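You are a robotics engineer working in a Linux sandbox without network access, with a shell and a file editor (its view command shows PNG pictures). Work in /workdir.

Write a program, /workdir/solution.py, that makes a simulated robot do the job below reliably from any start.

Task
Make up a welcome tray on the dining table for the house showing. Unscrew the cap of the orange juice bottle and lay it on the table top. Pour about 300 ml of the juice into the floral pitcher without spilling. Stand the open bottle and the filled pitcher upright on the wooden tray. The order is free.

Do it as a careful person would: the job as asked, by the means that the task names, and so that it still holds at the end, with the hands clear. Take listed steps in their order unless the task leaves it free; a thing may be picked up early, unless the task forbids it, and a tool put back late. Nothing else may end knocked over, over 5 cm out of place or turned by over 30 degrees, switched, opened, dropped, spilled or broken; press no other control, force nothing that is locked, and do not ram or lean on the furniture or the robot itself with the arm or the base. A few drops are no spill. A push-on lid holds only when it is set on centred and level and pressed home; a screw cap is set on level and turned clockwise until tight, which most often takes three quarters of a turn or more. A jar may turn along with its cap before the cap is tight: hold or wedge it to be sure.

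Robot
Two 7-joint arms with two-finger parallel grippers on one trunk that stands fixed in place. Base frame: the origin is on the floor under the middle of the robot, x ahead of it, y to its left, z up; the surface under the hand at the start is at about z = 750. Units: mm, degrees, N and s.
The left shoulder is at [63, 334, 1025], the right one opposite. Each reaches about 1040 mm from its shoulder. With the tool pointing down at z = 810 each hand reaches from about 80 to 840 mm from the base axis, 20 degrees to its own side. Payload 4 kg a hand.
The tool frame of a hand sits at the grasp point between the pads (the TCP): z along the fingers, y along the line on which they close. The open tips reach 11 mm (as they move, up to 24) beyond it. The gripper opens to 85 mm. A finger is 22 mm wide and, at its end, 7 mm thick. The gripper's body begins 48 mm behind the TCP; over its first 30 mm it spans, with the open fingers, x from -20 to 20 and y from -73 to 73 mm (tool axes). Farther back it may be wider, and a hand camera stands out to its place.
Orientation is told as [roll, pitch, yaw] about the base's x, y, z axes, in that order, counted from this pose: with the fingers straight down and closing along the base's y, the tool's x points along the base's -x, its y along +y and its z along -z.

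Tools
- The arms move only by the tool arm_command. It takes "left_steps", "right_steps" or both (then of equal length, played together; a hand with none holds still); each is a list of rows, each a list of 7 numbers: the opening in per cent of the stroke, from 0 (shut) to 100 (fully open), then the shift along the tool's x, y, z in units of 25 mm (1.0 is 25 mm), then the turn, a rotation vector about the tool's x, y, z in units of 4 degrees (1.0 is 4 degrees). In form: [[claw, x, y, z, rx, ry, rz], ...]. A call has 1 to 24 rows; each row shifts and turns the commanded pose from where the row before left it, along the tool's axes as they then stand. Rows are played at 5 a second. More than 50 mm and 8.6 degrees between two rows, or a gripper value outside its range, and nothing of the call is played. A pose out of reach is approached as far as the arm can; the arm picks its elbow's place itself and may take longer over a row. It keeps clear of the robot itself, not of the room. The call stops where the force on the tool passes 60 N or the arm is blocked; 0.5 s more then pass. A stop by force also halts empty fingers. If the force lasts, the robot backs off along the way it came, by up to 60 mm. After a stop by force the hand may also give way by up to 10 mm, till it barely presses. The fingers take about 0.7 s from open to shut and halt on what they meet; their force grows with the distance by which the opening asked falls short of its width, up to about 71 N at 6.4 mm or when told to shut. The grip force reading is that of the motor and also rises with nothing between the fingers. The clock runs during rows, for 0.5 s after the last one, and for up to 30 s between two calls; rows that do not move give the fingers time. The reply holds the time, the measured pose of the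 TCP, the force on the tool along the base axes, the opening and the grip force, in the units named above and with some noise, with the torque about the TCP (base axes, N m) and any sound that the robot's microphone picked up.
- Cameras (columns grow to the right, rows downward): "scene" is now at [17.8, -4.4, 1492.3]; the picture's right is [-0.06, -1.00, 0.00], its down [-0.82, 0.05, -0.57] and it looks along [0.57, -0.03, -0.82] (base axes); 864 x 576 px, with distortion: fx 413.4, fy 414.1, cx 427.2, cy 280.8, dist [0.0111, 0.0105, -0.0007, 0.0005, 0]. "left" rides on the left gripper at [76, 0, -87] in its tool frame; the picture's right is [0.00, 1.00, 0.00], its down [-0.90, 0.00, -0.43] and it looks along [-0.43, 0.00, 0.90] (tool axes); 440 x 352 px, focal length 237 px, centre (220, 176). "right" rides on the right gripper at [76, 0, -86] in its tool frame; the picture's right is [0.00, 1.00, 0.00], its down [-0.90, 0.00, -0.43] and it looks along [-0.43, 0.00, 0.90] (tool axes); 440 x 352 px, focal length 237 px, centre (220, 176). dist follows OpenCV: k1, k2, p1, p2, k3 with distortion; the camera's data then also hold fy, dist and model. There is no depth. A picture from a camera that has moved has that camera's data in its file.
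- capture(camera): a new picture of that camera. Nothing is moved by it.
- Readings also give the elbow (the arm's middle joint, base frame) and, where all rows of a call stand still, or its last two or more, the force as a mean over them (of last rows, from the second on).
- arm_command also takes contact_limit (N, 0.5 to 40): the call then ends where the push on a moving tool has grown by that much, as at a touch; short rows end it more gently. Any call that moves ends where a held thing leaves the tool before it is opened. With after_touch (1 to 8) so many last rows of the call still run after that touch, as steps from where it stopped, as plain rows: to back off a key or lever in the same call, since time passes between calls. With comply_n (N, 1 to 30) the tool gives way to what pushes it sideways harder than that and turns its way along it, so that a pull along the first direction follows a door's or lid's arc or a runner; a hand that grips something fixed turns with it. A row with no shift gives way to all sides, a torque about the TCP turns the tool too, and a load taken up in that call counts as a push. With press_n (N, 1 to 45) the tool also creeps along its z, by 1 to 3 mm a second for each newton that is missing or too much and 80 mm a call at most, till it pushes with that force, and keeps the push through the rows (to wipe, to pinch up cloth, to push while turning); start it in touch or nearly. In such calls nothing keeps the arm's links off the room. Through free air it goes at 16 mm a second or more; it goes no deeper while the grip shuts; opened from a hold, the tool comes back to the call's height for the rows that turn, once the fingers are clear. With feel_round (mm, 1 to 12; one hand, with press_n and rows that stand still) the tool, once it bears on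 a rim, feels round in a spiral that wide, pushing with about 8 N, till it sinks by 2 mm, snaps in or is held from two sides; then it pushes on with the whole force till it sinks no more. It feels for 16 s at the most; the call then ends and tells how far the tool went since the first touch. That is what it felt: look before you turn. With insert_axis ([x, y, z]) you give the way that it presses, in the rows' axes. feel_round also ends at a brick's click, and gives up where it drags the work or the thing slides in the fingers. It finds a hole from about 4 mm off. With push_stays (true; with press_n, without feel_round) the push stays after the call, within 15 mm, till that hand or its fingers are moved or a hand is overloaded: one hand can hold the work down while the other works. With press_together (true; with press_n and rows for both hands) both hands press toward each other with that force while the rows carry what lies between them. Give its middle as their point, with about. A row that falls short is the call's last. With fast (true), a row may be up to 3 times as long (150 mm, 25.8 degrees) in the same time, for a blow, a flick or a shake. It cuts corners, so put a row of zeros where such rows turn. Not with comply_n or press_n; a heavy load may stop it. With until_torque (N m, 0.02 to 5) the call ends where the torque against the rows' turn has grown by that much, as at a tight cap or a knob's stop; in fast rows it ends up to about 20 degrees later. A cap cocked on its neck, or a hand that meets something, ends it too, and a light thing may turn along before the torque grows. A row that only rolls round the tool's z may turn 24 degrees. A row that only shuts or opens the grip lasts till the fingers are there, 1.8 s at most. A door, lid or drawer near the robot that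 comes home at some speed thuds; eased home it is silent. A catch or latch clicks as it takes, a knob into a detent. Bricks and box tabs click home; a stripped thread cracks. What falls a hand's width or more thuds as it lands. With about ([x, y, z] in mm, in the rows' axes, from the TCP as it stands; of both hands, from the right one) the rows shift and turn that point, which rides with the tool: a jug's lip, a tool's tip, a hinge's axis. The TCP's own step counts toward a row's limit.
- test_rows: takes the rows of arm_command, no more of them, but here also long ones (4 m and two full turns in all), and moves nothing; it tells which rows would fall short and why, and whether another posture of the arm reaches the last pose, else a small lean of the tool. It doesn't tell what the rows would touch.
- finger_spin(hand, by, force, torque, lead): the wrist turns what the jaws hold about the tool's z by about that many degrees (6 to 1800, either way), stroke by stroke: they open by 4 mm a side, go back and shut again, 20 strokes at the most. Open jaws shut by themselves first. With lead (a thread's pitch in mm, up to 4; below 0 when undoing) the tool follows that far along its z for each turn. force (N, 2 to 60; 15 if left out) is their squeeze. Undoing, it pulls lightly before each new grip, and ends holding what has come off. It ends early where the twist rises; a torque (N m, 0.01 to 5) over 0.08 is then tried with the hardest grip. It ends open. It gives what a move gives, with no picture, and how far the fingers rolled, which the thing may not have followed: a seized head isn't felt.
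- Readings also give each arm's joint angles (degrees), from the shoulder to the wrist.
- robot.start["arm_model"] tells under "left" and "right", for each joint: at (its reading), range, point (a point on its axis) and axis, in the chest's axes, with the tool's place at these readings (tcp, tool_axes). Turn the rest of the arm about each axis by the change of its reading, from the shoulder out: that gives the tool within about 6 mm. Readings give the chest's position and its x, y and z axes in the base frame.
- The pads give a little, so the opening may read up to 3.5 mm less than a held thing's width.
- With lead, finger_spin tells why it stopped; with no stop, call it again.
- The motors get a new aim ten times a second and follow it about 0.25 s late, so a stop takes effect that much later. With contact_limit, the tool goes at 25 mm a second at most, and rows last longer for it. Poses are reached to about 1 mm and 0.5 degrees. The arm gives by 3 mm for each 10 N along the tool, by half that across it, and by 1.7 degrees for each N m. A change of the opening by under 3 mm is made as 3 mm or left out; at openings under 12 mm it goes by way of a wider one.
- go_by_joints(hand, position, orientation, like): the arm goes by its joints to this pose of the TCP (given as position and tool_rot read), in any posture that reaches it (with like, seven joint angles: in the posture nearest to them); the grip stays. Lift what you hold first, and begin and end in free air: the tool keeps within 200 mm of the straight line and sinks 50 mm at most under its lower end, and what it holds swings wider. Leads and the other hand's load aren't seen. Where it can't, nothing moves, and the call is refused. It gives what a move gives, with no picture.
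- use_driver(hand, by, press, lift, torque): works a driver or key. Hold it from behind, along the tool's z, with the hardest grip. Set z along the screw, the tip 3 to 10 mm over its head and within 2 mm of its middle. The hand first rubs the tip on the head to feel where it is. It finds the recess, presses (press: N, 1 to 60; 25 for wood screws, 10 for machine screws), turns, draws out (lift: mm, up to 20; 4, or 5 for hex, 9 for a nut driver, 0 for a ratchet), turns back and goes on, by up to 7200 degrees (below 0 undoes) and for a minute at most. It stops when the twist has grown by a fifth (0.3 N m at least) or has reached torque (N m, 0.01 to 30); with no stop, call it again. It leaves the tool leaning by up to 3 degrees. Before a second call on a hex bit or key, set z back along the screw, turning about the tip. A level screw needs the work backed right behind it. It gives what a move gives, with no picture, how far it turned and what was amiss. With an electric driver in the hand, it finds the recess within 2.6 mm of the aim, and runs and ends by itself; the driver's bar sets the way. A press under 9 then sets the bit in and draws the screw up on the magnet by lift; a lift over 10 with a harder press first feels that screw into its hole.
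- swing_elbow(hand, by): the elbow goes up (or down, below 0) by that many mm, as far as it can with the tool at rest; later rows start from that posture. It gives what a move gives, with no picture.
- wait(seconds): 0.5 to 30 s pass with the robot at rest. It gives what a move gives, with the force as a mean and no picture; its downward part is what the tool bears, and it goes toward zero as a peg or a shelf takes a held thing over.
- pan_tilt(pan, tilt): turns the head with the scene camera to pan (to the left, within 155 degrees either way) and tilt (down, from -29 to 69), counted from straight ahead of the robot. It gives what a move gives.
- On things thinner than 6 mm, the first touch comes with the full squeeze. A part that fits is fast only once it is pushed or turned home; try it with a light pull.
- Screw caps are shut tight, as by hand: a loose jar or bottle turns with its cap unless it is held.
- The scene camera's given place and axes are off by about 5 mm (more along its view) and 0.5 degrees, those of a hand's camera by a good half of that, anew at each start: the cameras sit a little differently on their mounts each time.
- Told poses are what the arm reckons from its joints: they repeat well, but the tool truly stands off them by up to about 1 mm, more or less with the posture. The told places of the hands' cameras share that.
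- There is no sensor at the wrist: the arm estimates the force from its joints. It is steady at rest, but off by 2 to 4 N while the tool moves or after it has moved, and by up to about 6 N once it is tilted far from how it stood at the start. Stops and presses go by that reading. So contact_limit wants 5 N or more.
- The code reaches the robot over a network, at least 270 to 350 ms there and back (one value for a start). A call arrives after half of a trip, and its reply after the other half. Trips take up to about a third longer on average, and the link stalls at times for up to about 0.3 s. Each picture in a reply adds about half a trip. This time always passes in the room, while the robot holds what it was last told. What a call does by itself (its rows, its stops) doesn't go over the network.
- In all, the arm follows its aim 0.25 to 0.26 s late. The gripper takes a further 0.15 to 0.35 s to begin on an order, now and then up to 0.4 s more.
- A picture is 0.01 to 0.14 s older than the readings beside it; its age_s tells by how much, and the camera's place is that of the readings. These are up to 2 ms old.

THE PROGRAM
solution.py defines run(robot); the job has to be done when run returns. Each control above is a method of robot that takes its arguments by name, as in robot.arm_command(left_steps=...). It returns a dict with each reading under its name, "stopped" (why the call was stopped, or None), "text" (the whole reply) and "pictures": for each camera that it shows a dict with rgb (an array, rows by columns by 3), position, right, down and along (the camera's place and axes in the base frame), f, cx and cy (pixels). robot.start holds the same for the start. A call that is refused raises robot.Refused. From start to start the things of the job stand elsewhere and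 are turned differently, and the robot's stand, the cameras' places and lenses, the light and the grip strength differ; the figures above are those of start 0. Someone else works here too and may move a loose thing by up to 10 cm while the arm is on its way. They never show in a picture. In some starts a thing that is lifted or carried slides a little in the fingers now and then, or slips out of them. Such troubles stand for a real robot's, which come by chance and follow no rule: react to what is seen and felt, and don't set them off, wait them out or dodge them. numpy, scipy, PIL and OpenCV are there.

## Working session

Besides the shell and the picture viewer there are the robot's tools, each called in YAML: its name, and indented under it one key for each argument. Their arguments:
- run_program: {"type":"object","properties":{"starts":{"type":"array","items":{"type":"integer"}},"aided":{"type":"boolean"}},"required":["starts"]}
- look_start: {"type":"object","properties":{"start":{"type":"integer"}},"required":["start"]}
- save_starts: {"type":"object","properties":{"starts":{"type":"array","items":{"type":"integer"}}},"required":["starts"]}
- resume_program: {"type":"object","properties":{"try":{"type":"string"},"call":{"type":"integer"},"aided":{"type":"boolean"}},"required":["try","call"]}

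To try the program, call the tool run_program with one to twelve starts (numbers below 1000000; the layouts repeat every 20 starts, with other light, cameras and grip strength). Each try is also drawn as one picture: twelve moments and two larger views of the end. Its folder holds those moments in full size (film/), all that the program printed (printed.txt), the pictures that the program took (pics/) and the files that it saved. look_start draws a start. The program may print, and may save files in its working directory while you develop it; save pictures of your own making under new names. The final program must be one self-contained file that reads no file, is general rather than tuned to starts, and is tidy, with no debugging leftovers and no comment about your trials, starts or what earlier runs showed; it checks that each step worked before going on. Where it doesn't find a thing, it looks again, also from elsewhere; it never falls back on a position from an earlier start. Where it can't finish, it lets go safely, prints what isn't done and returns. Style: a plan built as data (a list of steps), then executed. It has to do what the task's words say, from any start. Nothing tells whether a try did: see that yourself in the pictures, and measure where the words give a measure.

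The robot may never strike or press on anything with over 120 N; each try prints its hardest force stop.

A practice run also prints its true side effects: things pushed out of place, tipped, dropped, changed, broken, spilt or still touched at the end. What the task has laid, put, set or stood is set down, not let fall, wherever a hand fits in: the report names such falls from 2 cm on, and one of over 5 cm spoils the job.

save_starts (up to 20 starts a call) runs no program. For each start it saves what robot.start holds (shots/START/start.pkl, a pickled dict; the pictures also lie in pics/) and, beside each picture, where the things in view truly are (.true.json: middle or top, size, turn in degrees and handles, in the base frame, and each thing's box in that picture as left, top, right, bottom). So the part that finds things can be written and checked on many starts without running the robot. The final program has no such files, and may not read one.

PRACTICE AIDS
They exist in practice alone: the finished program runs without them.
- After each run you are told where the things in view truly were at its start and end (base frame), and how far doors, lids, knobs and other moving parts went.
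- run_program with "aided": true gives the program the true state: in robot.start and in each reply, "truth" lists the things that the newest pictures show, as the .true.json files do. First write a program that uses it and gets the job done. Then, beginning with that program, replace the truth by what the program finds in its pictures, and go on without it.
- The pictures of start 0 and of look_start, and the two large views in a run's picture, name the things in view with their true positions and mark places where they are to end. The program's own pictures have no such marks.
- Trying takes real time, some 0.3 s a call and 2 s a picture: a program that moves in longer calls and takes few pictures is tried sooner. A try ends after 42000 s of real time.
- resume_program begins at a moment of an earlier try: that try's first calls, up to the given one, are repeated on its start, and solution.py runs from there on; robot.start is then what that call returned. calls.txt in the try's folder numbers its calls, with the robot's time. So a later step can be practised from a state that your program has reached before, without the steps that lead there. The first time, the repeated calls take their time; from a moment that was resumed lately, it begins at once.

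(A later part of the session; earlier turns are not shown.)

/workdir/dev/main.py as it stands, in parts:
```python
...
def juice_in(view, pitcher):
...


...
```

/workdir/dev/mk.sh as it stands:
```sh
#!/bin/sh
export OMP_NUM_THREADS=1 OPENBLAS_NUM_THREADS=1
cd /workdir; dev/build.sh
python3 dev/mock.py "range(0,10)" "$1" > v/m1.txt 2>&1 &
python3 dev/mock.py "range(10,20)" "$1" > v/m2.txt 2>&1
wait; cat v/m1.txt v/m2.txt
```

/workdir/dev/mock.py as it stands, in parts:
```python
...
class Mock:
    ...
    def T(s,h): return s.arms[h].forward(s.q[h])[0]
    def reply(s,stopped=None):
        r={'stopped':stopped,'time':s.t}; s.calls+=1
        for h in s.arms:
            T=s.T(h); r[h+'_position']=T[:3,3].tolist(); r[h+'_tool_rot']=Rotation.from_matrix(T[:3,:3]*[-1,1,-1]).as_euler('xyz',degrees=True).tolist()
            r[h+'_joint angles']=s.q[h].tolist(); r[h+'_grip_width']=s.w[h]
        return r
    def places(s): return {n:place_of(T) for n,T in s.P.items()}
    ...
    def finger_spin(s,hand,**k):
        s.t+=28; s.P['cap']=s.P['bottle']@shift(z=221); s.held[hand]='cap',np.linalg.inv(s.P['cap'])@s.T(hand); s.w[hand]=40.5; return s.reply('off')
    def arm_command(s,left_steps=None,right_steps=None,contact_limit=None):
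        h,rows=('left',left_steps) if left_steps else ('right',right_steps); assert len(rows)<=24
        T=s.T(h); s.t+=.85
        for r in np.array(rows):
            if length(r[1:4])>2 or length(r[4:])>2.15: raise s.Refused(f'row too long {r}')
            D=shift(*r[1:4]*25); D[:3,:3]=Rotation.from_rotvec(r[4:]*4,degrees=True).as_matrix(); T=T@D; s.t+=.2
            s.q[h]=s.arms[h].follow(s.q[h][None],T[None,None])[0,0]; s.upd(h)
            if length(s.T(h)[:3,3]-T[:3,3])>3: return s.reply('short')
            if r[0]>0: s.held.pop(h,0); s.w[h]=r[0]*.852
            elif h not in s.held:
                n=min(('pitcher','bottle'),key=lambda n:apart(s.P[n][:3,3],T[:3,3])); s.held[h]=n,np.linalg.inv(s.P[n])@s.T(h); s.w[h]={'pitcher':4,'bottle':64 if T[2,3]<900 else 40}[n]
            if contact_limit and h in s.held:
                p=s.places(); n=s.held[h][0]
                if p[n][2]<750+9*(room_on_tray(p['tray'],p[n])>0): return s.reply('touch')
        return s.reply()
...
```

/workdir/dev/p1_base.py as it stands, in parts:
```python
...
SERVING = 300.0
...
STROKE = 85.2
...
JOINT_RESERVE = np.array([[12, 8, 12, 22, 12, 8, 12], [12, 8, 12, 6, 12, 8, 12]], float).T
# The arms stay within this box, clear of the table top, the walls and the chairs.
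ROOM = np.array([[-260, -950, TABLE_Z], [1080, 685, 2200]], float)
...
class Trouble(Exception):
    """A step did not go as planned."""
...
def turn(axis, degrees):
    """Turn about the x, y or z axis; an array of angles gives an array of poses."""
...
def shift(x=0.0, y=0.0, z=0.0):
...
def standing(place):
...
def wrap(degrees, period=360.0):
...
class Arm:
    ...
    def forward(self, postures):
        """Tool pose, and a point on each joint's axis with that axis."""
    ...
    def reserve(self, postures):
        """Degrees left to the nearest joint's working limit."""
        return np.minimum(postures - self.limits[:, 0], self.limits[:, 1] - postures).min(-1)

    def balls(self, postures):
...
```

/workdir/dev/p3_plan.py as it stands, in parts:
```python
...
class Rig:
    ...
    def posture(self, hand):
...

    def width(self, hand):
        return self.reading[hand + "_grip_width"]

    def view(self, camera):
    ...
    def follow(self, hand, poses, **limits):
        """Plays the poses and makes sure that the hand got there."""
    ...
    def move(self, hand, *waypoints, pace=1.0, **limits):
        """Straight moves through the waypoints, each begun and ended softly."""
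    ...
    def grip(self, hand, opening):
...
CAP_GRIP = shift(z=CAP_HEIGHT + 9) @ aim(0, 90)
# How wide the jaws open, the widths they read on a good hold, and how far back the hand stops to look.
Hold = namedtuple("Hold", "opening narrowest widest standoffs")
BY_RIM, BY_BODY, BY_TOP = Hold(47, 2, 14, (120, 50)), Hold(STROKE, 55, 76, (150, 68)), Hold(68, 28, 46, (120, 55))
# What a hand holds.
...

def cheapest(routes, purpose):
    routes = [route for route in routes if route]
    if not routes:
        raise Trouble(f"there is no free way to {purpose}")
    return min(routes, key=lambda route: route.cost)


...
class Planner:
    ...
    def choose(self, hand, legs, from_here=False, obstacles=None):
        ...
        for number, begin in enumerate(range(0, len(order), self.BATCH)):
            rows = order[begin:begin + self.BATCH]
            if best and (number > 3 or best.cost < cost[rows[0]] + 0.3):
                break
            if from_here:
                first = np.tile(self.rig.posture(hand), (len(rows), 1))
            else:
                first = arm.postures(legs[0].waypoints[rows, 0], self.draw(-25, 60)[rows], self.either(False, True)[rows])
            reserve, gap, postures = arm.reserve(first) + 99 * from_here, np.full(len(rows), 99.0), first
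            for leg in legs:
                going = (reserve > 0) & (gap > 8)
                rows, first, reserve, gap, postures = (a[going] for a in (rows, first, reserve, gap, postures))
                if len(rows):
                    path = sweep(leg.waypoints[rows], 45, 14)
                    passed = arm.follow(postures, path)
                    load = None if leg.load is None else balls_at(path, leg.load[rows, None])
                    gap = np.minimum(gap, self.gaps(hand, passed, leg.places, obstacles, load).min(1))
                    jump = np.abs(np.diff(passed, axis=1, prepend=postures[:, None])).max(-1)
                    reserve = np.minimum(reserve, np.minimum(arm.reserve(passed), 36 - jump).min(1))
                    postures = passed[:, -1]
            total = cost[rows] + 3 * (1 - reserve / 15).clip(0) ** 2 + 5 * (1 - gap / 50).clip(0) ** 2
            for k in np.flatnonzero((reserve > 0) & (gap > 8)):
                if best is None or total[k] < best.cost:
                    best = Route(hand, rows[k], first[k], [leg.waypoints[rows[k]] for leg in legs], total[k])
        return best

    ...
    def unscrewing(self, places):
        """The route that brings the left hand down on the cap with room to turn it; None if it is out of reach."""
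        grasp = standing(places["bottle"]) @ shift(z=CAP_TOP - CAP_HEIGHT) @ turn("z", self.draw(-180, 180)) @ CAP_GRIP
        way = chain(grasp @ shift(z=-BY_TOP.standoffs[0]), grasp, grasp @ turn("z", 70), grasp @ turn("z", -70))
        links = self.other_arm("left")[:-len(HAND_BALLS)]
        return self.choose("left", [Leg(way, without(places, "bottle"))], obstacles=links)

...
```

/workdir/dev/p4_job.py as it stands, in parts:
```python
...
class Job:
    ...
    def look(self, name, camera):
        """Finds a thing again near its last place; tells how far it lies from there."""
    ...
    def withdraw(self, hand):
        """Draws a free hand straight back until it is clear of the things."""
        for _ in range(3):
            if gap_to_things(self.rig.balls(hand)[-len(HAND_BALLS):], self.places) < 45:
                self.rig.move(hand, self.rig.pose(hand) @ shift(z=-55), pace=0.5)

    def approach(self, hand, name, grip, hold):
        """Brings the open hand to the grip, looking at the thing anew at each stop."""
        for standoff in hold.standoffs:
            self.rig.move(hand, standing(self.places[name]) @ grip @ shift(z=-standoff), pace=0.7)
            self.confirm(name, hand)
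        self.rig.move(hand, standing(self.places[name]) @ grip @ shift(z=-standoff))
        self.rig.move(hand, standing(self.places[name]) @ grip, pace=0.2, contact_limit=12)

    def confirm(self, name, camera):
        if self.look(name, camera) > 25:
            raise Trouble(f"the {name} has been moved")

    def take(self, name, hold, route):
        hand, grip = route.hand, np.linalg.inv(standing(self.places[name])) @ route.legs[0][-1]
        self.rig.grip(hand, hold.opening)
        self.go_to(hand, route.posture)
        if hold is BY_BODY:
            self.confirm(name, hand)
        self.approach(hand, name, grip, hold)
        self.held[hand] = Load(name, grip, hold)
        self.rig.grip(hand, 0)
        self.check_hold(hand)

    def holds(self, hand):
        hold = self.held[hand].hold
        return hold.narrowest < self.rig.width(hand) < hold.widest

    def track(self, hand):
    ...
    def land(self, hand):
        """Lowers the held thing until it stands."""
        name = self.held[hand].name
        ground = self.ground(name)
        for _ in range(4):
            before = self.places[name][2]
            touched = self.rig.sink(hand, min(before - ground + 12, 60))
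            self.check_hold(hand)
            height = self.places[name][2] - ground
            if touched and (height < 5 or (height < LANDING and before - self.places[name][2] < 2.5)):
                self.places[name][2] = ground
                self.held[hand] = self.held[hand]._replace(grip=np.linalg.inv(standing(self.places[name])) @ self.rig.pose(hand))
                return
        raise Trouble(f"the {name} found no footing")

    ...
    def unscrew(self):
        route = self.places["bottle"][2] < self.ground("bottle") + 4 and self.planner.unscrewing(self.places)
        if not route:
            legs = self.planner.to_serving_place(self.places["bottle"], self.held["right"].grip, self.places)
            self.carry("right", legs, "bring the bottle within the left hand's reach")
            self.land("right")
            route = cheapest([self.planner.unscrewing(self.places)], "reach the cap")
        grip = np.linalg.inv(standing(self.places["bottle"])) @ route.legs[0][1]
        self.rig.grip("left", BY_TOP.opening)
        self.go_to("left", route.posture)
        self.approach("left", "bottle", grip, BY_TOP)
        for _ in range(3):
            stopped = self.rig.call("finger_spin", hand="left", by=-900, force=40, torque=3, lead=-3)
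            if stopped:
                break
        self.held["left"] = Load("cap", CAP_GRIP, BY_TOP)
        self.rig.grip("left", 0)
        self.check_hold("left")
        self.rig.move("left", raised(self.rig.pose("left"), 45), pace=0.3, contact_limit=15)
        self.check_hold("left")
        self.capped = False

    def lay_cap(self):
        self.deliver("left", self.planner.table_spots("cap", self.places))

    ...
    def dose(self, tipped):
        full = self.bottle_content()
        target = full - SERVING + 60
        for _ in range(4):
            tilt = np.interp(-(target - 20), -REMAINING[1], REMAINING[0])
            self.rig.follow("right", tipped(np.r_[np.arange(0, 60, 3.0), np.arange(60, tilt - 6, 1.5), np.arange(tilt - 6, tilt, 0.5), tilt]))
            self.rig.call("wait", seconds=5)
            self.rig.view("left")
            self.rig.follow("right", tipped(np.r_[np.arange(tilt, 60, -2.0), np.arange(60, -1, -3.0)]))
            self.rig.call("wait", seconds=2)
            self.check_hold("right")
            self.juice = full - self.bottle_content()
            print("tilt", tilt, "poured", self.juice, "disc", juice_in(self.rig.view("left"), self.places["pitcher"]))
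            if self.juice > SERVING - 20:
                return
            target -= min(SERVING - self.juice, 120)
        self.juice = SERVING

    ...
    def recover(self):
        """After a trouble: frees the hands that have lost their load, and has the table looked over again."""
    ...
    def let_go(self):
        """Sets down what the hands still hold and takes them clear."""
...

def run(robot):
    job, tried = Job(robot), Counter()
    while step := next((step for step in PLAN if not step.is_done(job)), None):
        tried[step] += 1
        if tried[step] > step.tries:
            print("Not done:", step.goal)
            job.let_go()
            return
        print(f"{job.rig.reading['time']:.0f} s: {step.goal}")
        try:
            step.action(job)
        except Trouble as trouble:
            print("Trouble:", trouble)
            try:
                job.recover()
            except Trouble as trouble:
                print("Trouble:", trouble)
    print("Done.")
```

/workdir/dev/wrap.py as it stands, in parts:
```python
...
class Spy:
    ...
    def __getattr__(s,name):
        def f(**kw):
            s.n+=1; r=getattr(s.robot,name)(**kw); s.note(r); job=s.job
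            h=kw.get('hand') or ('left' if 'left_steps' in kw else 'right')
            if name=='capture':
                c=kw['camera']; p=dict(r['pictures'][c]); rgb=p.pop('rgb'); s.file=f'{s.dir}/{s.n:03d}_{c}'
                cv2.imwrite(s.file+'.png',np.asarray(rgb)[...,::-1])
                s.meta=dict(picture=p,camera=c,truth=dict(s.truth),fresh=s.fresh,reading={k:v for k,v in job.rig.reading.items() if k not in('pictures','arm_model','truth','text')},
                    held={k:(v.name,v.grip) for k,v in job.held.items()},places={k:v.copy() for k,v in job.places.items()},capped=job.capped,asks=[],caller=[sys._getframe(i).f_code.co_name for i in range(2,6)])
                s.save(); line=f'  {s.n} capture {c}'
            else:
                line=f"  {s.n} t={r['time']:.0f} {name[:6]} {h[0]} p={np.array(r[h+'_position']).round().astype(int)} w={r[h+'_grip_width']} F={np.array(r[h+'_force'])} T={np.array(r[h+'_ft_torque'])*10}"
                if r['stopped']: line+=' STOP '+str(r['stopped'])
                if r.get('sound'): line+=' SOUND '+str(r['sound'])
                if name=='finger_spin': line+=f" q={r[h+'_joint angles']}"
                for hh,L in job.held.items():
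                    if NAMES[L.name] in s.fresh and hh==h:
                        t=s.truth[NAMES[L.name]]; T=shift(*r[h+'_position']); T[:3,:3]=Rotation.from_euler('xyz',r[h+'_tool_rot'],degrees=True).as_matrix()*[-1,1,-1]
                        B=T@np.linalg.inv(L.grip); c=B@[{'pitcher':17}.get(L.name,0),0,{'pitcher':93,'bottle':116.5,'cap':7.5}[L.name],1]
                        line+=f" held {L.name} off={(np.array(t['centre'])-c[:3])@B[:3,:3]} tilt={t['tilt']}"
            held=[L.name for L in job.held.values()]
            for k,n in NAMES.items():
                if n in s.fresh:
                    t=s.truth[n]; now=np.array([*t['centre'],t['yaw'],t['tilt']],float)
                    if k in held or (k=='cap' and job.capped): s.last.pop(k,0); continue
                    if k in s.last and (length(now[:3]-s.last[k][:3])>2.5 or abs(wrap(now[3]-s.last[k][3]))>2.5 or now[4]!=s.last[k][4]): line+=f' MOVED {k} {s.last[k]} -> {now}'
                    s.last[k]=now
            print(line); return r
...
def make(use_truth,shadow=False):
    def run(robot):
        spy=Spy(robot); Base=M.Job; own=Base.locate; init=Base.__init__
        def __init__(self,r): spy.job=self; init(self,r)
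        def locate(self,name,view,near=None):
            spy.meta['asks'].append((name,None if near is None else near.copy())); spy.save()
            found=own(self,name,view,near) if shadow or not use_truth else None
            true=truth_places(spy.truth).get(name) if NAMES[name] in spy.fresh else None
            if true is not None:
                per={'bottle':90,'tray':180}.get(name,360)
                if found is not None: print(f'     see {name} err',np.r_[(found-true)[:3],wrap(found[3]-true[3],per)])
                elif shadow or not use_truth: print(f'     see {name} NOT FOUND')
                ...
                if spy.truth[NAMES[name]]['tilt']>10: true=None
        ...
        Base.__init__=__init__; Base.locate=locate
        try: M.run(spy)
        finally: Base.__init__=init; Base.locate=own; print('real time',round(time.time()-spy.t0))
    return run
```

```bash
cd /workdir; python3 - <<'E'
s=open('dev/p1_base.py').read()
s=s.replace('''        """Degrees left to the nearest joint's working limit."""
        return np.minimum(postures - self.limits[:, 0], self.limits[:, 1] - postures).min(-1)
''','''        """Degrees left to the nearest joint's working limit; five of them stand for one N m left to the shoulder."""
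        pose, points, axes = self.forward(postures)
        masses = np.stack([points[..., 3, :], points[..., 5, :], pose[..., :3, 3]], -2) - self.shoulder
        torque = 9.81e-3 * np.abs(np.cross(LOADED_MASSES @ masses, axes[..., 1, :])[..., 2])
        angles = np.minimum(postures - self.limits[:, 0], self.limits[:, 1] - postures).min(-1)
        return np.minimum(angles, 5 * (SHOULDER_TORQUE - torque))
''')
s=s.replace('''# The arms stay within''','''# An arm with a full bottle as masses (kg) at elbow, wrist and TCP, and what its shoulder holds without sagging (N m).
LOADED_MASSES, SHOULDER_TORQUE = np.array([1.79, 2.09, 1.73]), 33.4
# The arms stay within''')
open('dev/p1_base.py','w').write(s)
s=open('dev/p3_plan.py').read()
s=s.replace('''# How wide the jaws open, the widths they read on a good hold, and how far back the hand stops to look.
Hold = namedtuple("Hold", "opening narrowest widest standoffs")
BY_RIM, BY_BODY, BY_TOP = Hold(47, 2, 14, (120, 50)), Hold(STROKE, 55, 76, (150, 68)), Hold(68, 28, 46, (120, 55))''','''# How wide the jaws open and how far they shut, the most they read on a good hold, and how far back the hand
# stops to look. The bottle's thin wall takes only a light squeeze.
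Hold = namedtuple("Hold", "opening squeeze widest standoffs")
BY_RIM, BY_BODY, BY_TOP = Hold(47, 0, 14, (120, 50)), Hold(STROKE, 64, 76, (150, 68)), Hold(68, 28, 46, (120, 55))''')
s=s.replace('''    def width(self, hand):
        return self.reading[hand + "_grip_width"]
''','''    def grips(self, hand, widest):
        """Whether the jaws press on something, and it is no wider than that."""
        return 2 < self.reading[hand + "_grip_width"] < widest and self.reading[hand + "_grip_force"] > 5
''')
s=s.replace('grasp, grasp @ turn("z", 70), grasp @ turn("z", -70))','grasp, grasp @ turn("z", -80), grasp @ turn("z", -160))')
s=s.replace('''            reserve, gap, postures = arm.reserve(first) + 99 * from_here, np.full(len(rows), 99.0), first
            for leg in legs:
''','''            reserve, gap, postures = arm.reserve(first) + 99 * from_here, np.full(len(rows), 99.0), first
            for stage, leg in enumerate(legs):
''')
s=s.replace('''                    gap = np.minimum(gap, self.gaps(hand, passed, leg.places, obstacles, load).min(1))
                    jump = np.abs(np.diff(passed, axis=1, prepend=postures[:, None])).max(-1)
                    reserve = np.minimum(reserve, np.minimum(arm.reserve(passed), 36 - jump).min(1))
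                    postures = passed[:, -1]
''','''                    jump = np.abs(np.diff(passed, axis=1, prepend=postures[:, None])).max(-1)
                    gaps = self.gaps(hand, passed, leg.places, obstacles, load)
                    reserves = np.minimum(arm.reserve(passed), 36 - jump)
                    if from_here and stage == 0:
                        gaps, reserves = excused(gaps, 25), excused(reserves, 8)
                    gap, reserve = np.minimum(gap, gaps.min(1)), np.minimum(reserve, reserves.min(1))
                    postures = passed[:, -1]
''')
s=s.replace('''def cheapest(''','''def excused(margins, enough):
    """Margins along routes, with a shortfall at the very beginning forgiven over the first stretch."""
    fading = np.interp(np.arange(margins.shape[1]), [3, 8], [1, 0])
    return margins + (enough - margins[:, :1]).clip(0) * fading


def cheapest(''')
open('dev/p3_plan.py','w').write(s)
s=open('dev/p4_job.py').read()
s=s.replace('''        hold = self.held[hand].hold
        return hold.narrowest < self.rig.width(hand) < hold.widest
''','''        return self.rig.grips(hand, self.held[hand].hold.widest)
''')
s=s.replace('''        self.rig.grip(hand, 0)
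''','''        self.rig.grip(hand, hold.squeeze)
''').replace('self.rig.grip("left", 0)','self.rig.grip("left", BY_TOP.squeeze)')
s=s.replace('''        for standoff in hold.standoffs:
            self.rig.move(hand, standing(self.places[name]) @ grip @ shift(z=-standoff), pace=0.7)
            self.confirm(name, hand)
        self.rig.move(hand, standing(self.places[name]) @ grip @ shift(z=-standoff))
        self.rig.move(hand, standing(self.places[name]) @ grip, pace=0.2, contact_limit=12)

    def confirm(self, name, camera):
        if self.look(name, camera) > 25:
            raise Trouble(f"the {name} has been moved")
''','''        far, near = hold.standoffs
        for stop, standoff in enumerate((far, near, near, near, near)):
            self.rig.move(hand, standing(self.places[name]) @ grip @ shift(z=-standoff), pace=0.7)
            if self.confirm(name, hand) < 2.5 and stop > 1:
                return self.rig.move(hand, standing(self.places[name]) @ grip, pace=0.2, contact_limit=12)
        raise Trouble(f"the {name} is not seen at a steady place")

    def confirm(self, name, camera):
        offset = self.look(name, camera)
        if offset > 25:
            raise Trouble(f"the {name} has been moved")
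        return offset
''')
s=s.replace('''        self.capped = False
''','''        self.capped = False
        unwinding = turn("z", (route.posture - self.rig.posture("left"))[6] / 2)
        self.rig.move("left", self.rig.pose("left") @ unwinding, self.rig.pose("left") @ unwinding @ unwinding, pace=1.1)
''')
s=s.replace('''            job.let_go()
            return''','''            attempt(job.let_go)
            return''')
s=s.replace('''        try:
            step.action(job)
        except Trouble as trouble:
            print("Trouble:", trouble)
            try:
                job.recover()
            except Trouble as trouble:
                print("Trouble:", trouble)
''','''        if not attempt(step.action, job):
            attempt(job.recover)
''')
s=s.replace('''def run(robot):''','''def attempt(action, *arguments):
    try:
        action(*arguments)
    except Trouble as trouble:
        print("Trouble:", trouble)
        return False
    return True


def run(robot):''')
open('dev/p4_job.py','w').write(s)
s=open('dev/mock.py').read()
s=s.replace("r[h+'_grip_width']=s.w[h]","r[h+'_grip_width']=s.w[h]; r[h+'_grip_force']=30*(h in s.held)")
s=s.replace("if r[0]>0: s.held.pop(h,0); s.w[h]=r[0]*.852","if min(abs(r[0]*.852-o) for o in (0,64,28))>.1: s.held.pop(h,0); s.w[h]=r[0]*.852")
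s=s.replace("s.t+=28;","s.t+=28; s.q[hand]=s.arms[hand].follow(s.q[hand][None],(s.T(hand)@turn('z',np.arange(-10,-151,-10)))[None])[0,-1];")
open('dev/mock.py','w').write(s)
s=open('dev/wrap.py').read()
s=s.replace("w={r[h+'_grip_width']} F","w={r[h+'_grip_width']}/{r[h+'_grip_force']:.0f} F").replace("line+=' STOP '+str(r['stopped'])","line+=' STOP '+str(r['stopped']).replace('the force on the tool changed by as much as was asked','touch').split('; the commanded')[0]")
open('dev/wrap.py','w').write(s)
E
dev/mk.sh "[0,1,2]" | cut -c1-230
```

```text
0 0 Done. t=264 calls=96 cpu=4 res=2 d=202 l1.3/0.2s r2.6/0.1s l1.1/0.1s l-/0.0s r4.5/0.2s l-/0.0s r2.3/0.3s l0.0/0.0s l2.3/0.4s r2.4/0.4s r2.3/0.2s l4.6/0.0s r0.7/0.0s
     ['Trouble: the right hand did not get through: short'] 
1 0 Done. t=259 calls=96 cpu=4 res=9 d=210 l2.2/0.1s r4.9/0.1s l1.9/0.2s l-/0.0s r2.2/0.2s l-/0.0s r1.7/0.2s l0.1/0.0s l3.1/0.4s r0.7/0.3s l4.8/0.0s r0.7/0.1s
2 0 Done. t=269 calls=98 cpu=4 res=4 d=200 l0.9/0.1s r2.7/0.1s l0.9/0.1s l-/0.0s r5.7/0.2s l-/0.0s r3.9/0.4s l0.0/0.0s l3.1/0.4s r1.5/0.3s l1.7/0.0s r0.9/0.1s
3 0 Done. t=294 calls=112 cpu=5 res=8 d=224 l2.0/0.1s r2.9/0.1s l1.2/0.2s l0.0/0.0s r-/0.2s r5.1/0.3s l0.4/0.1s r1.7/0.2s l0.4/0.1s l0.0/0.0s r3.6/0.3s l0.0/0.0s l2.6/0.4s r1.1/0.3s l1.9/0.0s r1.7/0.3s
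4 0 Done. t=237 calls=85 cpu=3 res=10 d=210 l2.3/0.1s r9.1/0.0s l1.9/0.1s l0.0/0.0s r2.1/0.3s l0.0/0.0s l2.3/0.4s r2.0/0.4s l5.3/0.0s r0.9/0.0s
5 0 Done. t=248 calls=89 cpu=3 res=8 d=197 l1.3/0.1s r3.4/0.1s l1.0/0.1s l0.0/0.0s r3.0/0.1s l0.0/0.0s l2.3/0.4s r2.9/0.5s l1.7/0.0s r2.6/0.3s
6 0 Done. t=286 calls=106 cpu=4 res=4 d=255 l3.1/0.2s r3.1/0.1s r2.6/0.1s l-/0.0s r-/0.0s r5.4/0.1s l0.9/0.1s r0.9/0.1s l0.6/0.1s l0.2/0.0s r1.7/0.4s l0.2/0.0s l2.2/0.4s r1.6/0.4s l1.8/0.0s r6.5/0.7s
7 0 Done. t=270 calls=98 cpu=4 res=4 d=202 l0.7/0.1s r2.5/0.1s l0.6/0.1s l-/0.0s r5.0/0.1s l-/0.0s r3.9/0.4s l0.3/0.0s l5.6/0.4s r1.8/0.3s l4.9/0.0s r1.3/0.3s
8 0 Done. t=280 calls=108 cpu=4 res=1 d=215 l0.7/0.1s r2.5/0.1s l0.5/0.1s l-/0.0s r22.4/0.3s r6.0/0.3s l3.0/0.1s r3.1/0.1s l1.8/0.3s l0.1/0.0s r6.4/0.2s l0.1/0.0s l5.5/0.5s r6.5/0.2s l5.4/0.0s r2.6/0.3s
9 0 Done. t=259 calls=91 cpu=3 res=7 d=220 l3.5/0.1s r2.8/0.1s r2.6/0.1s l0.0/0.0s r0.9/0.1s l0.0/0.0s l3.0/0.4s r0.9/0.3s l1.7/0.0s r1.9/0.2s
0 1 Done. t=303 calls=115 cpu=4 res=8 d=193 l2.9/0.1s r2.3/0.1s r2.3/0.1s l-/0.0s r19.0/0.3s r2.3/0.1s l1.4/0.1s r0.7/0.1s r0.7/0.1s l0.0/0.0s r1.2/0.2s l0.0/0.0s l2.3/0.4s r1.2/0.4s l1.7/0.0s r2.2/0.3s
1 1 Done. t=284 calls=105 cpu=4 res=7 d=215 l3.4/0.1s r4.5/0.1s l2.3/0.4s l-/0.0s r-/0.0s r3.8/0.3s l1.7/0.1s r2.4/0.1s l0.9/0.1s l0.0/0.0s r2.4/0.3s l0.0/0.0s l3.2/0.4s r2.8/0.3s l1.7/0.0s r2.2/0.3s
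2 1 Done. t=255 calls=90 cpu=3 res=6 d=203 l1.1/0.1s r2.2/0.1s l0.9/0.1s l-/0.0s r6.4/0.1s l-/0.0s r5.9/0.6s l0.0/0.0s l5.0/0.4s r1.3/0.2s l1.7/0.0s r3.3/0.3s
3 1 Done. t=251 calls=90 cpu=3 res=10 d=219 l2.9/0.1s r2.7/0.1s r1.6/0.2s l0.0/0.0s r1.2/0.1s l0.0/0.0s l2.3/0.4s r1.2/0.4s l1.7/0.0s r1.5/0.2s
4 1 Done. t=255 calls=92 cpu=4 res=3 d=226 l2.3/0.1s r9.8/0.0s l1.9/0.1s l0.0/0.0s r4.5/0.2s l0.0/0.0s l2.3/0.4s r3.7/0.4s l1.7/0.0s r2.8/0.6s
5 1 Done. t=248 calls=89 cpu=3 res=6 d=204 l1.4/0.1s r3.4/0.1s l1.1/0.1s l0.0/0.0s r3.0/0.2s l0.0/0.0s l2.2/0.4s r3.1/0.4s l1.7/0.0s r2.3/0.3s
6 1 Done. t=269 calls=95 cpu=4 res=1 d=204 l2.7/0.2s r4.0/0.2s l2.1/0.3s l-/0.0s r5.4/0.2s l-/0.0s r3.1/0.4s l0.0/0.0s l2.4/0.4s r1.6/0.3s l1.7/0.0s r1.7/0.3s
7 1 Done. t=265 calls=95 cpu=4 res=8 d=237 l0.8/0.1s r2.3/0.1s l0.6/0.1s l-/0.0s r4.9/0.1s l-/0.0s r2.8/0.3s l0.3/0.2s l5.7/0.5s r0.9/0.3s l1.7/0.0s r1.5/0.3s
8 1 Done. t=264 calls=94 cpu=4 res=5 d=213 l0.8/0.1s r2.4/0.1s l0.6/0.1s l-/0.0s r5.6/0.1s l-/0.0s r3.9/0.4s l0.3/0.0s l2.9/0.4s r2.7/0.2s l1.7/0.0s r2.9/0.4s
9 1 Done. t=248 calls=89 cpu=3 res=8 d=218 l-/0.0s r2.8/0.1s r2.7/0.1s l0.0/0.0s r1.0/0.1s l0.0/0.0s l3.1/0.4s r0.9/0.2s l1.7/0.0s r1.9/0.2s
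0 2 Done. t=264 calls=95 cpu=4 res=7 d=216 l1.0/0.1s r1.3/0.1s l0.9/0.1s l-/0.0s r4.7/0.2s l-/0.0s r3.1/0.4s l0.3/0.0s l3.3/0.4s r1.5/0.4s l1.7/0.0s r4.2/0.4s
1 2 Done. t=270 calls=98 cpu=4 res=7 d=211 l2.6/0.2s r3.3/0.1s l2.3/0.4s l-/0.0s r2.1/0.2s l-/0.0s r1.8/0.2s l0.0/0.0s l2.8/0.4s r0.8/0.3s l5.5/0.0s r1.2/0.2s
2 2 Done. t=271 calls=101 cpu=4 res=9 d=198 l2.5/0.2s r4.3/0.2s l2.1/0.5s l-/0.0s r4.4/0.1s l-/0.0s r2.8/0.2s l0.0/0.0s l4.1/0.4s r1.0/0.3s l1.7/0.0s r0.9/0.1s
3 2 Done. t=259 calls=95 cpu=4 res=9 d=254 l1.3/0.1s r1.4/0.1s l1.2/0.1s l0.0/0.0s r1.7/0.3s l0.0/0.0s l2.3/0.4s r1.6/0.4s l1.7/0.0s r1.5/0.3s
4 2 Done. t=236 calls=86 cpu=14 res=3 d=198 l1.9/0.1s r10.2/0.0s l1.7/0.1s l0.0/0.0s r2.1/0.4s l0.0/0.0s l2.4/0.4s r2.0/0.4s l5.2/0.0s r0.9/0.1s
     ['Trouble: there is no free way for the left arm', 'Trouble: there is no free way for the left arm'] 
5 2 Done. t=251 calls=93 cpu=3 res=5 d=201 l0.8/0.1s r2.8/0.1s l0.8/0.1s l0.0/0.0s r3.2/0.4s l0.0/0.0s l2.2/0.4s r3.4/0.5s l5.3/0.0s r1.1/0.1s
6 2 Done. t=259 calls=93 cpu=3 res=7 d=224 l3.3/0.2s r2.8/0.1s r2.5/0.1s l-/0.0s r4.9/0.1s l-/0.0s r2.0/0.2s l0.1/0.0s l2.4/0.4s r0.9/0.2s l1.7/0.0s r2.0/0.3s
7 2 Done. t=270 calls=95 cpu=4 res=10 d=204 l1.5/0.1s r3.4/0.1s l1.4/0.2s l-/0.0s r6.9/0.1s l-/0.0s r3.1/0.2s l0.1/0.0s l5.9/0.6s r2.4/0.2s l1.9/0.0s r2.5/0.3s
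8 2 Done. t=256 calls=93 cpu=3 res=0 d=199 l0.6/0.1s r2.7/0.1s l0.5/0.1s l-/0.0s r6.9/0.1s l-/0.0s r3.7/0.6s l0.0/0.0s l2.7/0.4s r1.6/0.3s l4.4/0.0s r1.1/0.2s
9 2 Done. t=261 calls=95 cpu=3 res=6 d=209 l2.9/0.1s r3.1/0.1s l1.2/0.1s l0.0/0.0s r2.1/0.4s l0.0/0.0s l3.9/0.6s r2.0/0.4s l5.0/0.0s r0.7/0.1s
10 0 Done. t=261 calls=95 cpu=5 res=4 d=238 l3.3/0.5s r5.5/0.4s l3.7/0.5s l1.0/0.1s r1.5/0.4s l1.0/0.1s l2.3/0.4s r1.5/0.5s l1.7/0.0s r1.5/0.3s
11 0 Done. t=280 calls=109 cpu=4 res=9 d=200 l2.3/0.1s r2.9/0.1s l0.8/0.1s l0.0/0.0s r-/0.1s r2.8/0.1s l0.6/0.1s r1.9/0.1s l0.6/0.1s l0.0/0.0s r1.6/0.3s l0.0/0.0s l2.8/0.4s r0.7/0.2s l5.1/0.0s r0.7/0.1s
12 0 Trouble: there is no free way  t=227 calls=85 cpu=7 res=5 d=229 l0.7/0.1s r2.8/0.1s l0.6/0.1s l-/0.0s r5.6/0.1s l-/0.0s r2.0/0.2s l0.1/0.0s l4.5/0.4s r0.8/0.2s l4.4/0.0s r-/0.7s r-/0.8s r-/0.7s r-/0.7s r-/0.7s r-/0.6s
     ['Trouble: the right hand did not get through: short', 'Trouble: there is no free way to pour'] 
13 0 Done. t=280 calls=108 cpu=4 res=4 d=193 l2.6/0.1s r6.1/0.0s l2.2/0.1s l0.4/0.2s r-/0.0s r4.1/0.1s l0.4/0.1s r0.4/0.0s r0.4/0.1s l0.0/0.0s r2.2/0.2s l0.0/0.0s l2.2/0.4s r1.9/0.4s l1.7/0.0s r3.2/0.3s
14 0 Done. t=287 calls=109 cpu=4 res=6 d=253 l2.9/0.1s r2.8/0.1s r2.6/0.1s l-/0.0s r-/0.3s r3.8/0.1s l0.8/0.1s r0.4/0.0s r0.4/0.0s l0.3/0.2s r1.0/0.2s l0.3/0.2s l3.1/0.5s r1.0/0.4s l1.8/0.0s r4.6/0.4s
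15 0 Done. t=244 calls=91 cpu=3 res=8 d=200 l0.6/0.1s r3.1/0.1s l0.6/0.1s l0.0/0.0s r1.6/0.3s l0.0/0.0s l3.0/0.3s r1.6/0.4s l5.2/0.0s r0.8/0.0s
16 0 Done. t=296 calls=117 cpu=5 res=2 d=203 l2.3/0.1s r1.4/0.1s r1.2/0.1s l-/0.0s r-/0.0s r3.0/0.1s l2.6/0.2s r1.1/0.1s r2.8/0.2s l0.0/0.0s r1.6/0.2s l0.0/0.0s l7.3/0.5s r0.7/0.2s l3.2/0.0s r0.7/0.0s
     ['Trouble: there is no free way for the right arm'] 
17 0 Done. t=286 calls=111 cpu=4 res=7 d=202 l1.3/0.1s r7.1/0.1s l1.0/0.1s l0.0/0.0s r-/0.1s r2.5/0.1s l0.4/0.0s r0.9/0.2s l0.4/0.0s l0.0/0.0s r1.7/0.3s l0.0/0.0s l2.6/0.4s r1.7/0.4s l4.9/0.0s r1.2/0.2s
18 0 Done. t=263 calls=95 cpu=3 res=6 d=199 l1.8/0.1s r3.1/0.1s l1.7/0.2s l-/0.0s r4.8/0.1s l-/0.0s r2.9/0.2s l0.0/0.0s l3.6/0.5s r1.5/0.3s l4.7/0.0s r1.1/0.1s
19 0 Done. t=286 calls=112 cpu=4 res=4 d=195 l3.7/0.1s r4.9/0.1s l2.1/0.1s l0.0/0.0s r-/0.2s r3.0/0.1s l0.3/0.0s r0.3/0.0s l0.3/0.0s l0.1/0.0s r2.2/0.3s l0.1/0.0s l2.2/0.4s r1.8/0.4s r1.3/0.3s l4.9/0.0s r0.9/0.1s
     ['Trouble: the right hand did not get through: short'] 
10 1 Done. t=260 calls=95 cpu=4 res=6 d=227 l5.0/0.2s r3.6/0.4s r2.8/0.5s l1.0/0.1s r1.0/0.1s l1.0/0.1s l2.2/0.4s r1.0/0.3s l1.7/0.0s r5.1/0.3s
11 1 Done. t=246 calls=90 cpu=3 res=8 d=201 l3.1/0.1s r3.3/0.1s l1.4/0.1s l0.0/0.0s r2.3/0.2s l0.0/0.0s l2.3/0.4s r2.8/0.5s l5.1/0.0s r0.7/0.1s
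12 1 Done. t=298 calls=115 cpu=4 res=7 d=203 l1.3/0.1s r2.4/0.1s l0.6/0.1s l-/0.0s r19.3/0.2s r3.6/0.2s l1.6/0.1s r1.3/0.1s r0.8/0.1s l0.0/0.0s r1.8/0.3s l0.0/0.0s l3.8/0.4s r1.5/0.4s l1.7/0.0s r1.6/0.3s
13 1 Done. t=253 calls=90 cpu=3 res=5 d=216 l3.6/0.1s r6.0/0.0s l2.2/0.1s l0.4/0.1s r1.8/0.2s l0.4/0.2s l2.2/0.4s r1.8/0.4s l1.7/0.0s r3.7/0.4s
14 1 Done. t=284 calls=109 cpu=4 res=8 d=214 l4.2/0.1s r2.7/0.1s r2.6/0.1s l-/0.0s r8.8/0.1s r4.0/0.1s l0.7/0.1s r0.3/0.0s r0.3/0.0s l0.1/0.0s r1.1/0.1s l0.1/0.0s l2.9/0.4s r1.0/0.2s l1.7/0.0s r2.9/0.3s
15 1 Done. t=252 calls=90 cpu=3 res=6 d=209 l2.0/0.1s r2.5/0.1s l1.3/0.1s l0.0/0.0s r1.9/0.3s l0.0/0.0s l3.8/0.4s r1.9/0.4s l1.7/0.0s r1.6/0.4s
16 1 Done. t=259 calls=96 cpu=4 res=3 d=206 l5.2/0.1s r1.1/0.1s r1.0/0.1s l-/0.0s r4.8/0.2s l-/0.0s r2.9/0.2s l0.0/0.0s l3.1/0.4s r1.6/0.3s l2.7/0.0s r0.8/0.1s
     ['Trouble: there is no free way for the left arm'] 
17 1 Done. t=251 calls=88 cpu=3 res=10 d=210 l1.2/0.1s r5.6/0.1s l1.1/0.1s l0.0/0.0s r2.2/0.4s l0.0/0.0s l2.3/0.4s r1.9/0.5s l1.7/0.0s r2.0/0.3s
18 1 Done. t=285 calls=109 cpu=5 res=7 d=243 l2.3/0.1s r2.5/0.1s l0.7/0.1s l-/0.0s r17.9/0.2s r3.6/0.2s l1.1/0.1s r1.0/0.1s r0.7/0.1s l0.0/0.0s r1.8/0.3s l0.0/0.0s l4.7/0.5s r1.5/0.3s l1.7/0.0s r1.7/0.3s
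19 1 Done. t=261 calls=92 cpu=4 res=7 d=198 l3.5/0.1s r4.8/0.1s l2.3/0.1s l0.0/0.0s r2.8/0.4s l0.0/0.0s l2.3/0.3s r2.3/0.4s l1.7/0.0s r2.4/0.3s
10 2 Done. t=256 calls=91 cpu=5 res=5 d=225 l2.8/0.3s r3.6/0.4s l3.5/0.5s l1.0/0.1s r1.3/0.3s l1.0/0.1s l2.6/0.4s r1.2/0.4s l1.7/0.0s r1.6/0.3s
11 2 Done. t=258 calls=96 cpu=3 res=9 d=198 l1.1/0.1s r3.2/0.1s l0.9/0.1s l0.0/0.0s r2.5/0.4s l0.0/0.0s l2.8/0.4s r2.4/0.5s l5.2/0.0s r0.8/0.1s
12 2 Done. t=283 calls=111 cpu=4 res=4 d=199 l2.1/0.1s r4.1/0.1s l1.8/0.3s l-/0.0s r11.4/0.1s r3.5/0.2s l2.8/0.2s r1.8/0.1s r0.8/0.1s l0.1/0.0s r1.8/0.2s l0.1/0.0s l6.0/0.6s r1.6/0.3s l4.5/0.0s r0.8/0.1s
13 2 Done. t=248 calls=91 cpu=3 res=4 d=198 l2.5/0.1s r5.6/0.0s l2.2/0.1s l0.0/0.0s r2.8/0.3s l0.0/0.0s l2.3/0.4s r3.6/0.5s l1.7/0.0s r2.0/0.3s
14 2 Done. t=256 calls=93 cpu=3 res=8 d=200 l2.1/0.1s r3.0/0.1s l1.3/0.1s l0.3/0.1s r3.1/0.2s l0.3/0.2s l2.4/0.4s r2.4/0.5s l4.2/0.0s r0.7/0.0s
15 2 Done. t=257 calls=93 cpu=4 res=1 d=218 l4.0/0.3s r7.3/0.3s l2.3/0.3s l0.0/0.0s r6.6/0.1s l0.0/0.0s l2.8/0.4s r2.1/0.4s l1.7/0.0s r1.8/0.3s
16 2 Done. t=247 calls=89 cpu=3 res=9 d=206 l2.6/0.1s r1.7/0.1s r1.2/0.1s l0.1/0.0s r2.3/0.2s l0.1/0.0s l2.9/0.4s r1.9/0.4s l2.0/0.0s r1.0/0.1s
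17 2 Done. t=256 calls=92 cpu=3 res=10 d=202 l1.6/0.1s r7.4/0.1s l1.1/0.1s l0.0/0.0s r2.6/0.4s l0.0/0.0s l2.3/0.4s r2.5/0.4s l4.9/0.0s r0.8/0.1s
18 2 Done. t=280 calls=109 cpu=4 res=9 d=200 l0.8/0.1s r3.3/0.1s l0.7/0.1s l0.9/0.1s r-/0.0s r3.3/0.2s l0.6/0.1s r1.1/0.1s l0.4/0.1s l0.0/0.0s r2.2/0.2s l0.0/0.0s l2.6/0.4s r1.8/0.3s l4.1/0.0s r0.7/0.1s
19 2 Done. t=255 calls=92 cpu=3 res=10 d=200 l2.2/0.1s r5.8/0.1s l2.0/0.2s l0.0/0.0s r3.0/0.4s l0.0/0.0s l2.3/0.4s r2.7/0.4s l4.9/0.0s r0.8/0.1s
```

```bash
cd /workdir; sed -i "s/if length(s.T(h)\[:3,3\]-T\[:3,3\])>3: return s.reply('short')/if length(s.T(h)[:3,3]-T[:3,3])>3: return s.reply(f'short {s.q[h]} {length(s.arms[h].to_wrist(T)):.0f} row {r} {[sys._getframe(i).f_code.co_name for i in range(3,6)]}')/" dev/mock.py; export OMP_NUM_THREADS=1; python3 dev/mock.py "[0,12,19]" "[0]" | grep Trouble | cut -c1-330
```

```text
     ["Trouble: the right hand did not get through: short [  2.1  68.  -54.6  87.8  47.2 -23.1  19.9] 531 row [75.1  0.   0.2 -0.3  1.  -0.  -0.2] ['follow', 'move', 'carry']"] 
12 0 Trouble: there is no free way  t=227 calls=85 cpu=6 res=5 d=229 l0.7/0.1s r2.8/0.1s l0.6/0.1s l-/0.0s r5.6/0.1s l-/0.0s r2.0/0.2s l0.1/0.0s l4.5/0.3s r0.8/0.2s l4.4/0.0s r-/0.6s r-/0.6s r-/0.6s r-/0.6s r-/0.6s r-/0.6s
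     ["Trouble: the right hand did not get through: short [ -5.2  85.5 -78.8  87.7 -88.7   0.2 142.7] 529 row [75.1 -0.  -0.   0.  -0.2  0.  -0.7] ['follow', 'dose', 'pour']", 'Trouble: there is no free way to pour'] 
     ["Trouble: the right hand did not get through: short [ -13.1  107.5 -101.6   97.2   70.9   18.3   39.8] 499 row [75.1  0.2  0.1  0.9  0.3 -0.  -0.1] ['follow', 'move', 'carry']"] 
```

```bash
cd /workdir; python3 - <<'E'
s=open('dev/p1_base.py').read()
s=s.replace('''        """Degrees left to the nearest joint's working limit; five of them stand for one N m left to the shoulder."""''','''        """Degrees left to a joint's working limit or a locked wrist; five stand for one N m left to the shoulder."""''')
s=s.replace('''        return np.minimum(angles, 5 * (SHOULDER_TORQUE - torque))''','''        wrist = np.hypot(np.abs(postures[..., 4]) - 90, postures[..., 5]) - 22
        return np.min([angles, wrist, 5 * (SHOULDER_TORQUE - torque)], 0)''')
open('dev/p1_base.py','w').write(s)
s=open('dev/wrap.py').read()
s=s.replace('''        try: M.run(spy)
        finally: Base.__init__=init; Base.locate=own; print('real time',round(time.time()-spy.t0))''','''        out=sys.stdout; sys.stdout=open(spy.dir+'/log.txt','w',buffering=1)
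        try: M.run(spy)
        finally:
            Base.__init__=init; Base.locate=own; sys.stdout.close(); sys.stdout=out; L=open(spy.dir+'/log.txt').read().splitlines()
            print(' | '.join(l[:90] for l in L if l.startswith(('Trouble','Not done','Done','tilt')))[:700],'real',round(time.time()-spy.t0))''')
open('dev/wrap.py','w').write(s)
s=open('dev/p4_job.py').read()
s=s.replace('''print("tilt", tilt, "poured", self.juice, "disc", juice_in(self.rig.view("left"), self.places["pitcher"]))''','''print(f"tilt {tilt:.1f} of {full:.0f}: {self.juice:.0f}", juice_in(self.rig.view("left"), self.places["pitcher"]))''')
s=s.replace('''        for _ in range(4):
            tilt = np''','''        for _ in range(3):
            tilt = np''')
s=s.replace('''            target -= min(SERVING - self.juice, 120)''','''            target -= min(SERVING - self.juice, 90)''')
open('dev/p4_job.py','w').write(s)
E
dev/mk.sh "[0,3]" | grep -B1 Trouble | cut -c1-260
cat > solution.py <<'E'
import sys; sys.path.insert(0,'/workdir/dev')
import wrap
run=wrap.make(True)
E
```

```text
16 0 Done. t=296 calls=117 cpu=4 res=2 d=203 l2.3/0.1s r1.4/0.1s r1.2/0.1s l-/0.0s r-/0.0s r3.0/0.1s l2.6/0.2s r1.1/0.1s r2.8/0.2s l0.0/0.0s r1.6/0.2s l0.0/0.0s l7.3/0.4s r0.7/0.2s l3.2/0.0s r0.7/0.0s
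     ['Trouble: there is no free way for the right arm'] 
--
18 3 Done. t=285 calls=114 cpu=5 res=3 d=202 l1.2/0.1s r3.1/0.1s l0.9/0.1s l2.2/0.1s r-/0.0s r3.0/0.2s l1.4/0.2s r1.6/0.1s l0.7/0.0s l0.0/0.0s r1.8/0.2s l0.0/0.0s l-/0.9s l5.8/0.9s r1.5/0.2s l4.6/0.0s r1.2/0.2s
     ['Trouble: there is no free way to set the cap down'] 
```

run_program:
  starts: [1,2,4,5,6,7,8,9]
  aided: true

```text
start 1: the program ran to its end; ended at 343 s after 134 calls; force stops 0; side effects: none; picture: runs/010_start1/film.png
truly, at the start (base frame, mm): orange juice bottle middle [647.0, -36.0, 866.0], turned -97.0 degrees; dining table top top [670.0, 10.0, 750.0], turned 90.0 degrees; floral pitcher middle [519.0, -238.0, 843.0], turned 85.0 degrees; wooden tray middle [650.0, 250.0, 781.0], turned 0.0 degrees; lid middle [647.0, -36.0, 979.0], turned -97.0 degrees
truly, at the end (base frame, mm): orange juice bottle middle [549.0, 219.0, 875.0], turned -94.0 degrees; dining table top top [670.0, 10.0, 750.0], turned 90.0 degrees; floral pitcher middle [752.0, 274.0, 852.0], turned 104.0 degrees; wooden tray middle [650.0, 250.0, 781.0], turned 0.0 degrees
tilt 86.9 of 581: 47 0 | tilt 89.5 of 581: 62 0 | tilt 92.5 of 581: 129 0 | Done. real 10257

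start 2: the program ran to its end; ended at 328 s after 130 calls; force stops 0; side effects: none; picture: runs/010_start2/film.png
truly, at the start (base frame, mm): orange juice bottle middle [541.0, -332.0, 866.0], turned 21.0 degrees; dining table top top [670.0, -40.0, 750.0], turned 90.0 degrees; floral pitcher middle [455.0, -133.0, 843.0], turned -115.0 degrees; wooden tray middle [523.0, 297.0, 781.0], turned 95.0 degrees; lid middle [541.0, -332.0, 979.0], turned 21.0 degrees
truly, at the end (base frame, mm): orange juice bottle middle [551.0, 197.0, 875.0], turned 119.0 degrees; dining table top top [670.0, -40.0, 750.0], turned 90.0 degrees; floral pitcher middle [497.0, 377.0, 852.0], turned -116.0 degrees; wooden tray middle [523.0, 297.0, 781.0], turned 95.0 degrees
Trouble: the pitcher has been moved | Trouble: there is no free way to set the cap down | tilt 84.5 of 660: 208 0 | tilt 87.2 of 660: 295 0 | Done. real 8435

start 4: the program ran to its end; ended at 335 s after 120 calls; force stops 0; side effects: none; picture: runs/010_start4/film.png
truly, at the start (base frame, mm): orange juice bottle middle [459.0, 109.0, 866.0], turned 9.0 degrees; dining table top top [670.0, 10.0, 750.0], turned 90.0 degrees; floral pitcher middle [517.0, -197.0, 843.0], turned -105.0 degrees; wooden tray middle [617.0, 382.0, 781.0], turned -13.0 degrees; lid middle [459.0, 109.0, 979.0], turned 9.0 degrees
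truly, at the end (base frame, mm): orange juice bottle middle [498.0, 373.0, 875.0], turned -21.0 degrees; dining table top top [670.0, 10.0, 750.0], turned 90.0 degrees; floral pitcher middle [684.0, 321.0, 852.0], turned -143.0 degrees; wooden tray middle [617.0, 382.0, 781.0], turned -13.0 degrees
tilt 85.7 of 621: 211 0 | tilt 88.3 of 621: 246 0 | tilt 89.9 of 621: 246 0 | Done. real 10268

start 5: the program ran to its end; ended at 337 s after 123 calls; force stops 0; side effects: none; picture: runs/010_start5/film.png
truly, at the start (base frame, mm): orange juice bottle middle [303.0, -82.0, 866.0], turned 130.0 degrees; dining table top top [620.0, -90.0, 750.0], turned 90.0 degrees; floral pitcher middle [486.0, -191.0, 843.0], turned -174.0 degrees; wooden tray middle [636.0, 283.0, 781.0], turned -174.0 degrees; lid middle [303.0, -82.0, 979.0], turned 130.0 degrees
truly, at the end (base frame, mm): orange juice bottle middle [536.0, 252.0, 875.0], turned 74.0 degrees; dining table top top [620.0, -90.0, 750.0], turned 90.0 degrees; floral pitcher middle [715.0, 260.0, 852.0], turned -171.0 degrees; wooden tray middle [636.0, 283.0, 781.0], turned -174.0 degrees
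tilt 82.9 of 713: 169 0 | tilt 85.6 of 713: 263 0 | tilt 86.8 of 713: 298 0 | Done. real 10196

start 6: the program ran to its end; ended at 384 s after 148 calls; force stops 0; side effects: none; picture: runs/010_start6/film.png
truly, at the start (base frame, mm): orange juice bottle middle [584.0, 2.0, 866.0], turned -145.0 degrees; floral pitcher middle [439.0, -237.0, 843.0], turned -99.0 degrees; wooden tray middle [600.0, 250.0, 781.0], turned 0.0 degrees; lid middle [584.0, 2.0, 979.0], turned -145.0 degrees
truly, at the end (base frame, mm): orange juice bottle middle [749.0, 170.0, 875.0], turned 169.0 degrees; dining table top top [620.0, 10.0, 750.0], turned 90.0 degrees; floral pitcher middle [517.0, 255.0, 852.0], turned -78.0 degrees; wooden tray middle [600.0, 250.0, 781.0], turned 0.0 degrees
tilt 85.8 of 616: 87 0 | tilt 88.5 of 616: 84 0 | tilt 91.3 of 616: 87 0 | Done. real 10726

start 7: the program ran to its end; ended at 381 s after 135 calls; force stops 0; side effects: none; picture: runs/010_start7/film.png
truly, at the start (base frame, mm): orange juice bottle middle [497.0, -367.0, 866.0], turned -168.0 degrees; dining table top top [670.0, -90.0, 750.0], turned 90.0 degrees; floral pitcher middle [510.0, -138.0, 843.0], turned -167.0 degrees; wooden tray middle [650.0, 150.0, 781.0], turned 0.0 degrees; lid middle [497.0, -367.0, 979.0], turned -168.0 degrees
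truly, at the end (base frame, mm): orange juice bottle middle [540.0, 191.0, 875.0], turned -18.0 degrees; dining table top top [670.0, -90.0, 750.0], turned 90.0 degrees; floral pitcher middle [733.0, 137.0, 852.0], turned -165.0 degrees; wooden tray middle [650.0, 150.0, 781.0], turned 0.0 degrees
tilt 93.1 of 383: 7 0 | tilt 96.0 of 383: 278 0 | tilt 96.0 of 383: 32 0 | Done. real 11773

start 8: the program ran to its end; ended at 392 s after 147 calls; force stops 0; side effects: none; picture: runs/010_start8/film.png
truly, at the start (base frame, mm): orange juice bottle middle [461.0, -289.0, 866.0], turned 108.0 degrees; dining table top top [670.0, -90.0, 750.0], turned 90.0 degrees; floral pitcher middle [558.0, -13.0, 843.0], turned -177.0 degrees; wooden tray middle [656.0, 243.0, 781.0], turned -178.0 degrees; lid middle [461.0, -289.0, 979.0], turned 108.0 degrees
truly, at the end (base frame, mm): orange juice bottle middle [536.0, 264.0, 875.0], turned 76.0 degrees; dining table top top [670.0, -90.0, 750.0], turned 90.0 degrees; floral pitcher middle [732.0, 234.0, 852.0], turned -174.0 degrees; wooden tray middle [656.0, 243.0, 781.0], turned -178.0 degrees
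tilt 96.0 of 184: 62 0 | tilt 96.0 of 184: -141 0 | tilt 96.0 of 184: -146 0 | Done. real 11518

start 9: the program ran to its end; ended at 344 s after 124 calls; force stops 0; side effects: none; picture: runs/010_start9/film.png
truly, at the start (base frame, mm): orange juice bottle middle [394.0, -25.0, 866.0], turned -68.0 degrees; dining table top top [670.0, -40.0, 750.0], turned 90.0 degrees; floral pitcher middle [564.0, -341.0, 843.0], turned -18.0 degrees; wooden tray middle [650.0, 200.0, 781.0], turned 0.0 degrees; lid middle [394.0, -25.0, 979.0], turned -68.0 degrees
truly, at the end (base frame, mm): orange juice bottle middle [766.0, 161.0, 875.0], turned -113.0 degrees; dining table top top [670.0, -40.0, 750.0], turned 90.0 degrees; floral pitcher middle [575.0, 235.0, 852.0], turned -21.0 degrees; wooden tray middle [650.0, 200.0, 781.0], turned 0.0 degrees
tilt 82.1 of 740: 186 0 | tilt 84.8 of 740: 218 0 | tilt 87.3 of 740: 218 0 | Done. real 11018
```

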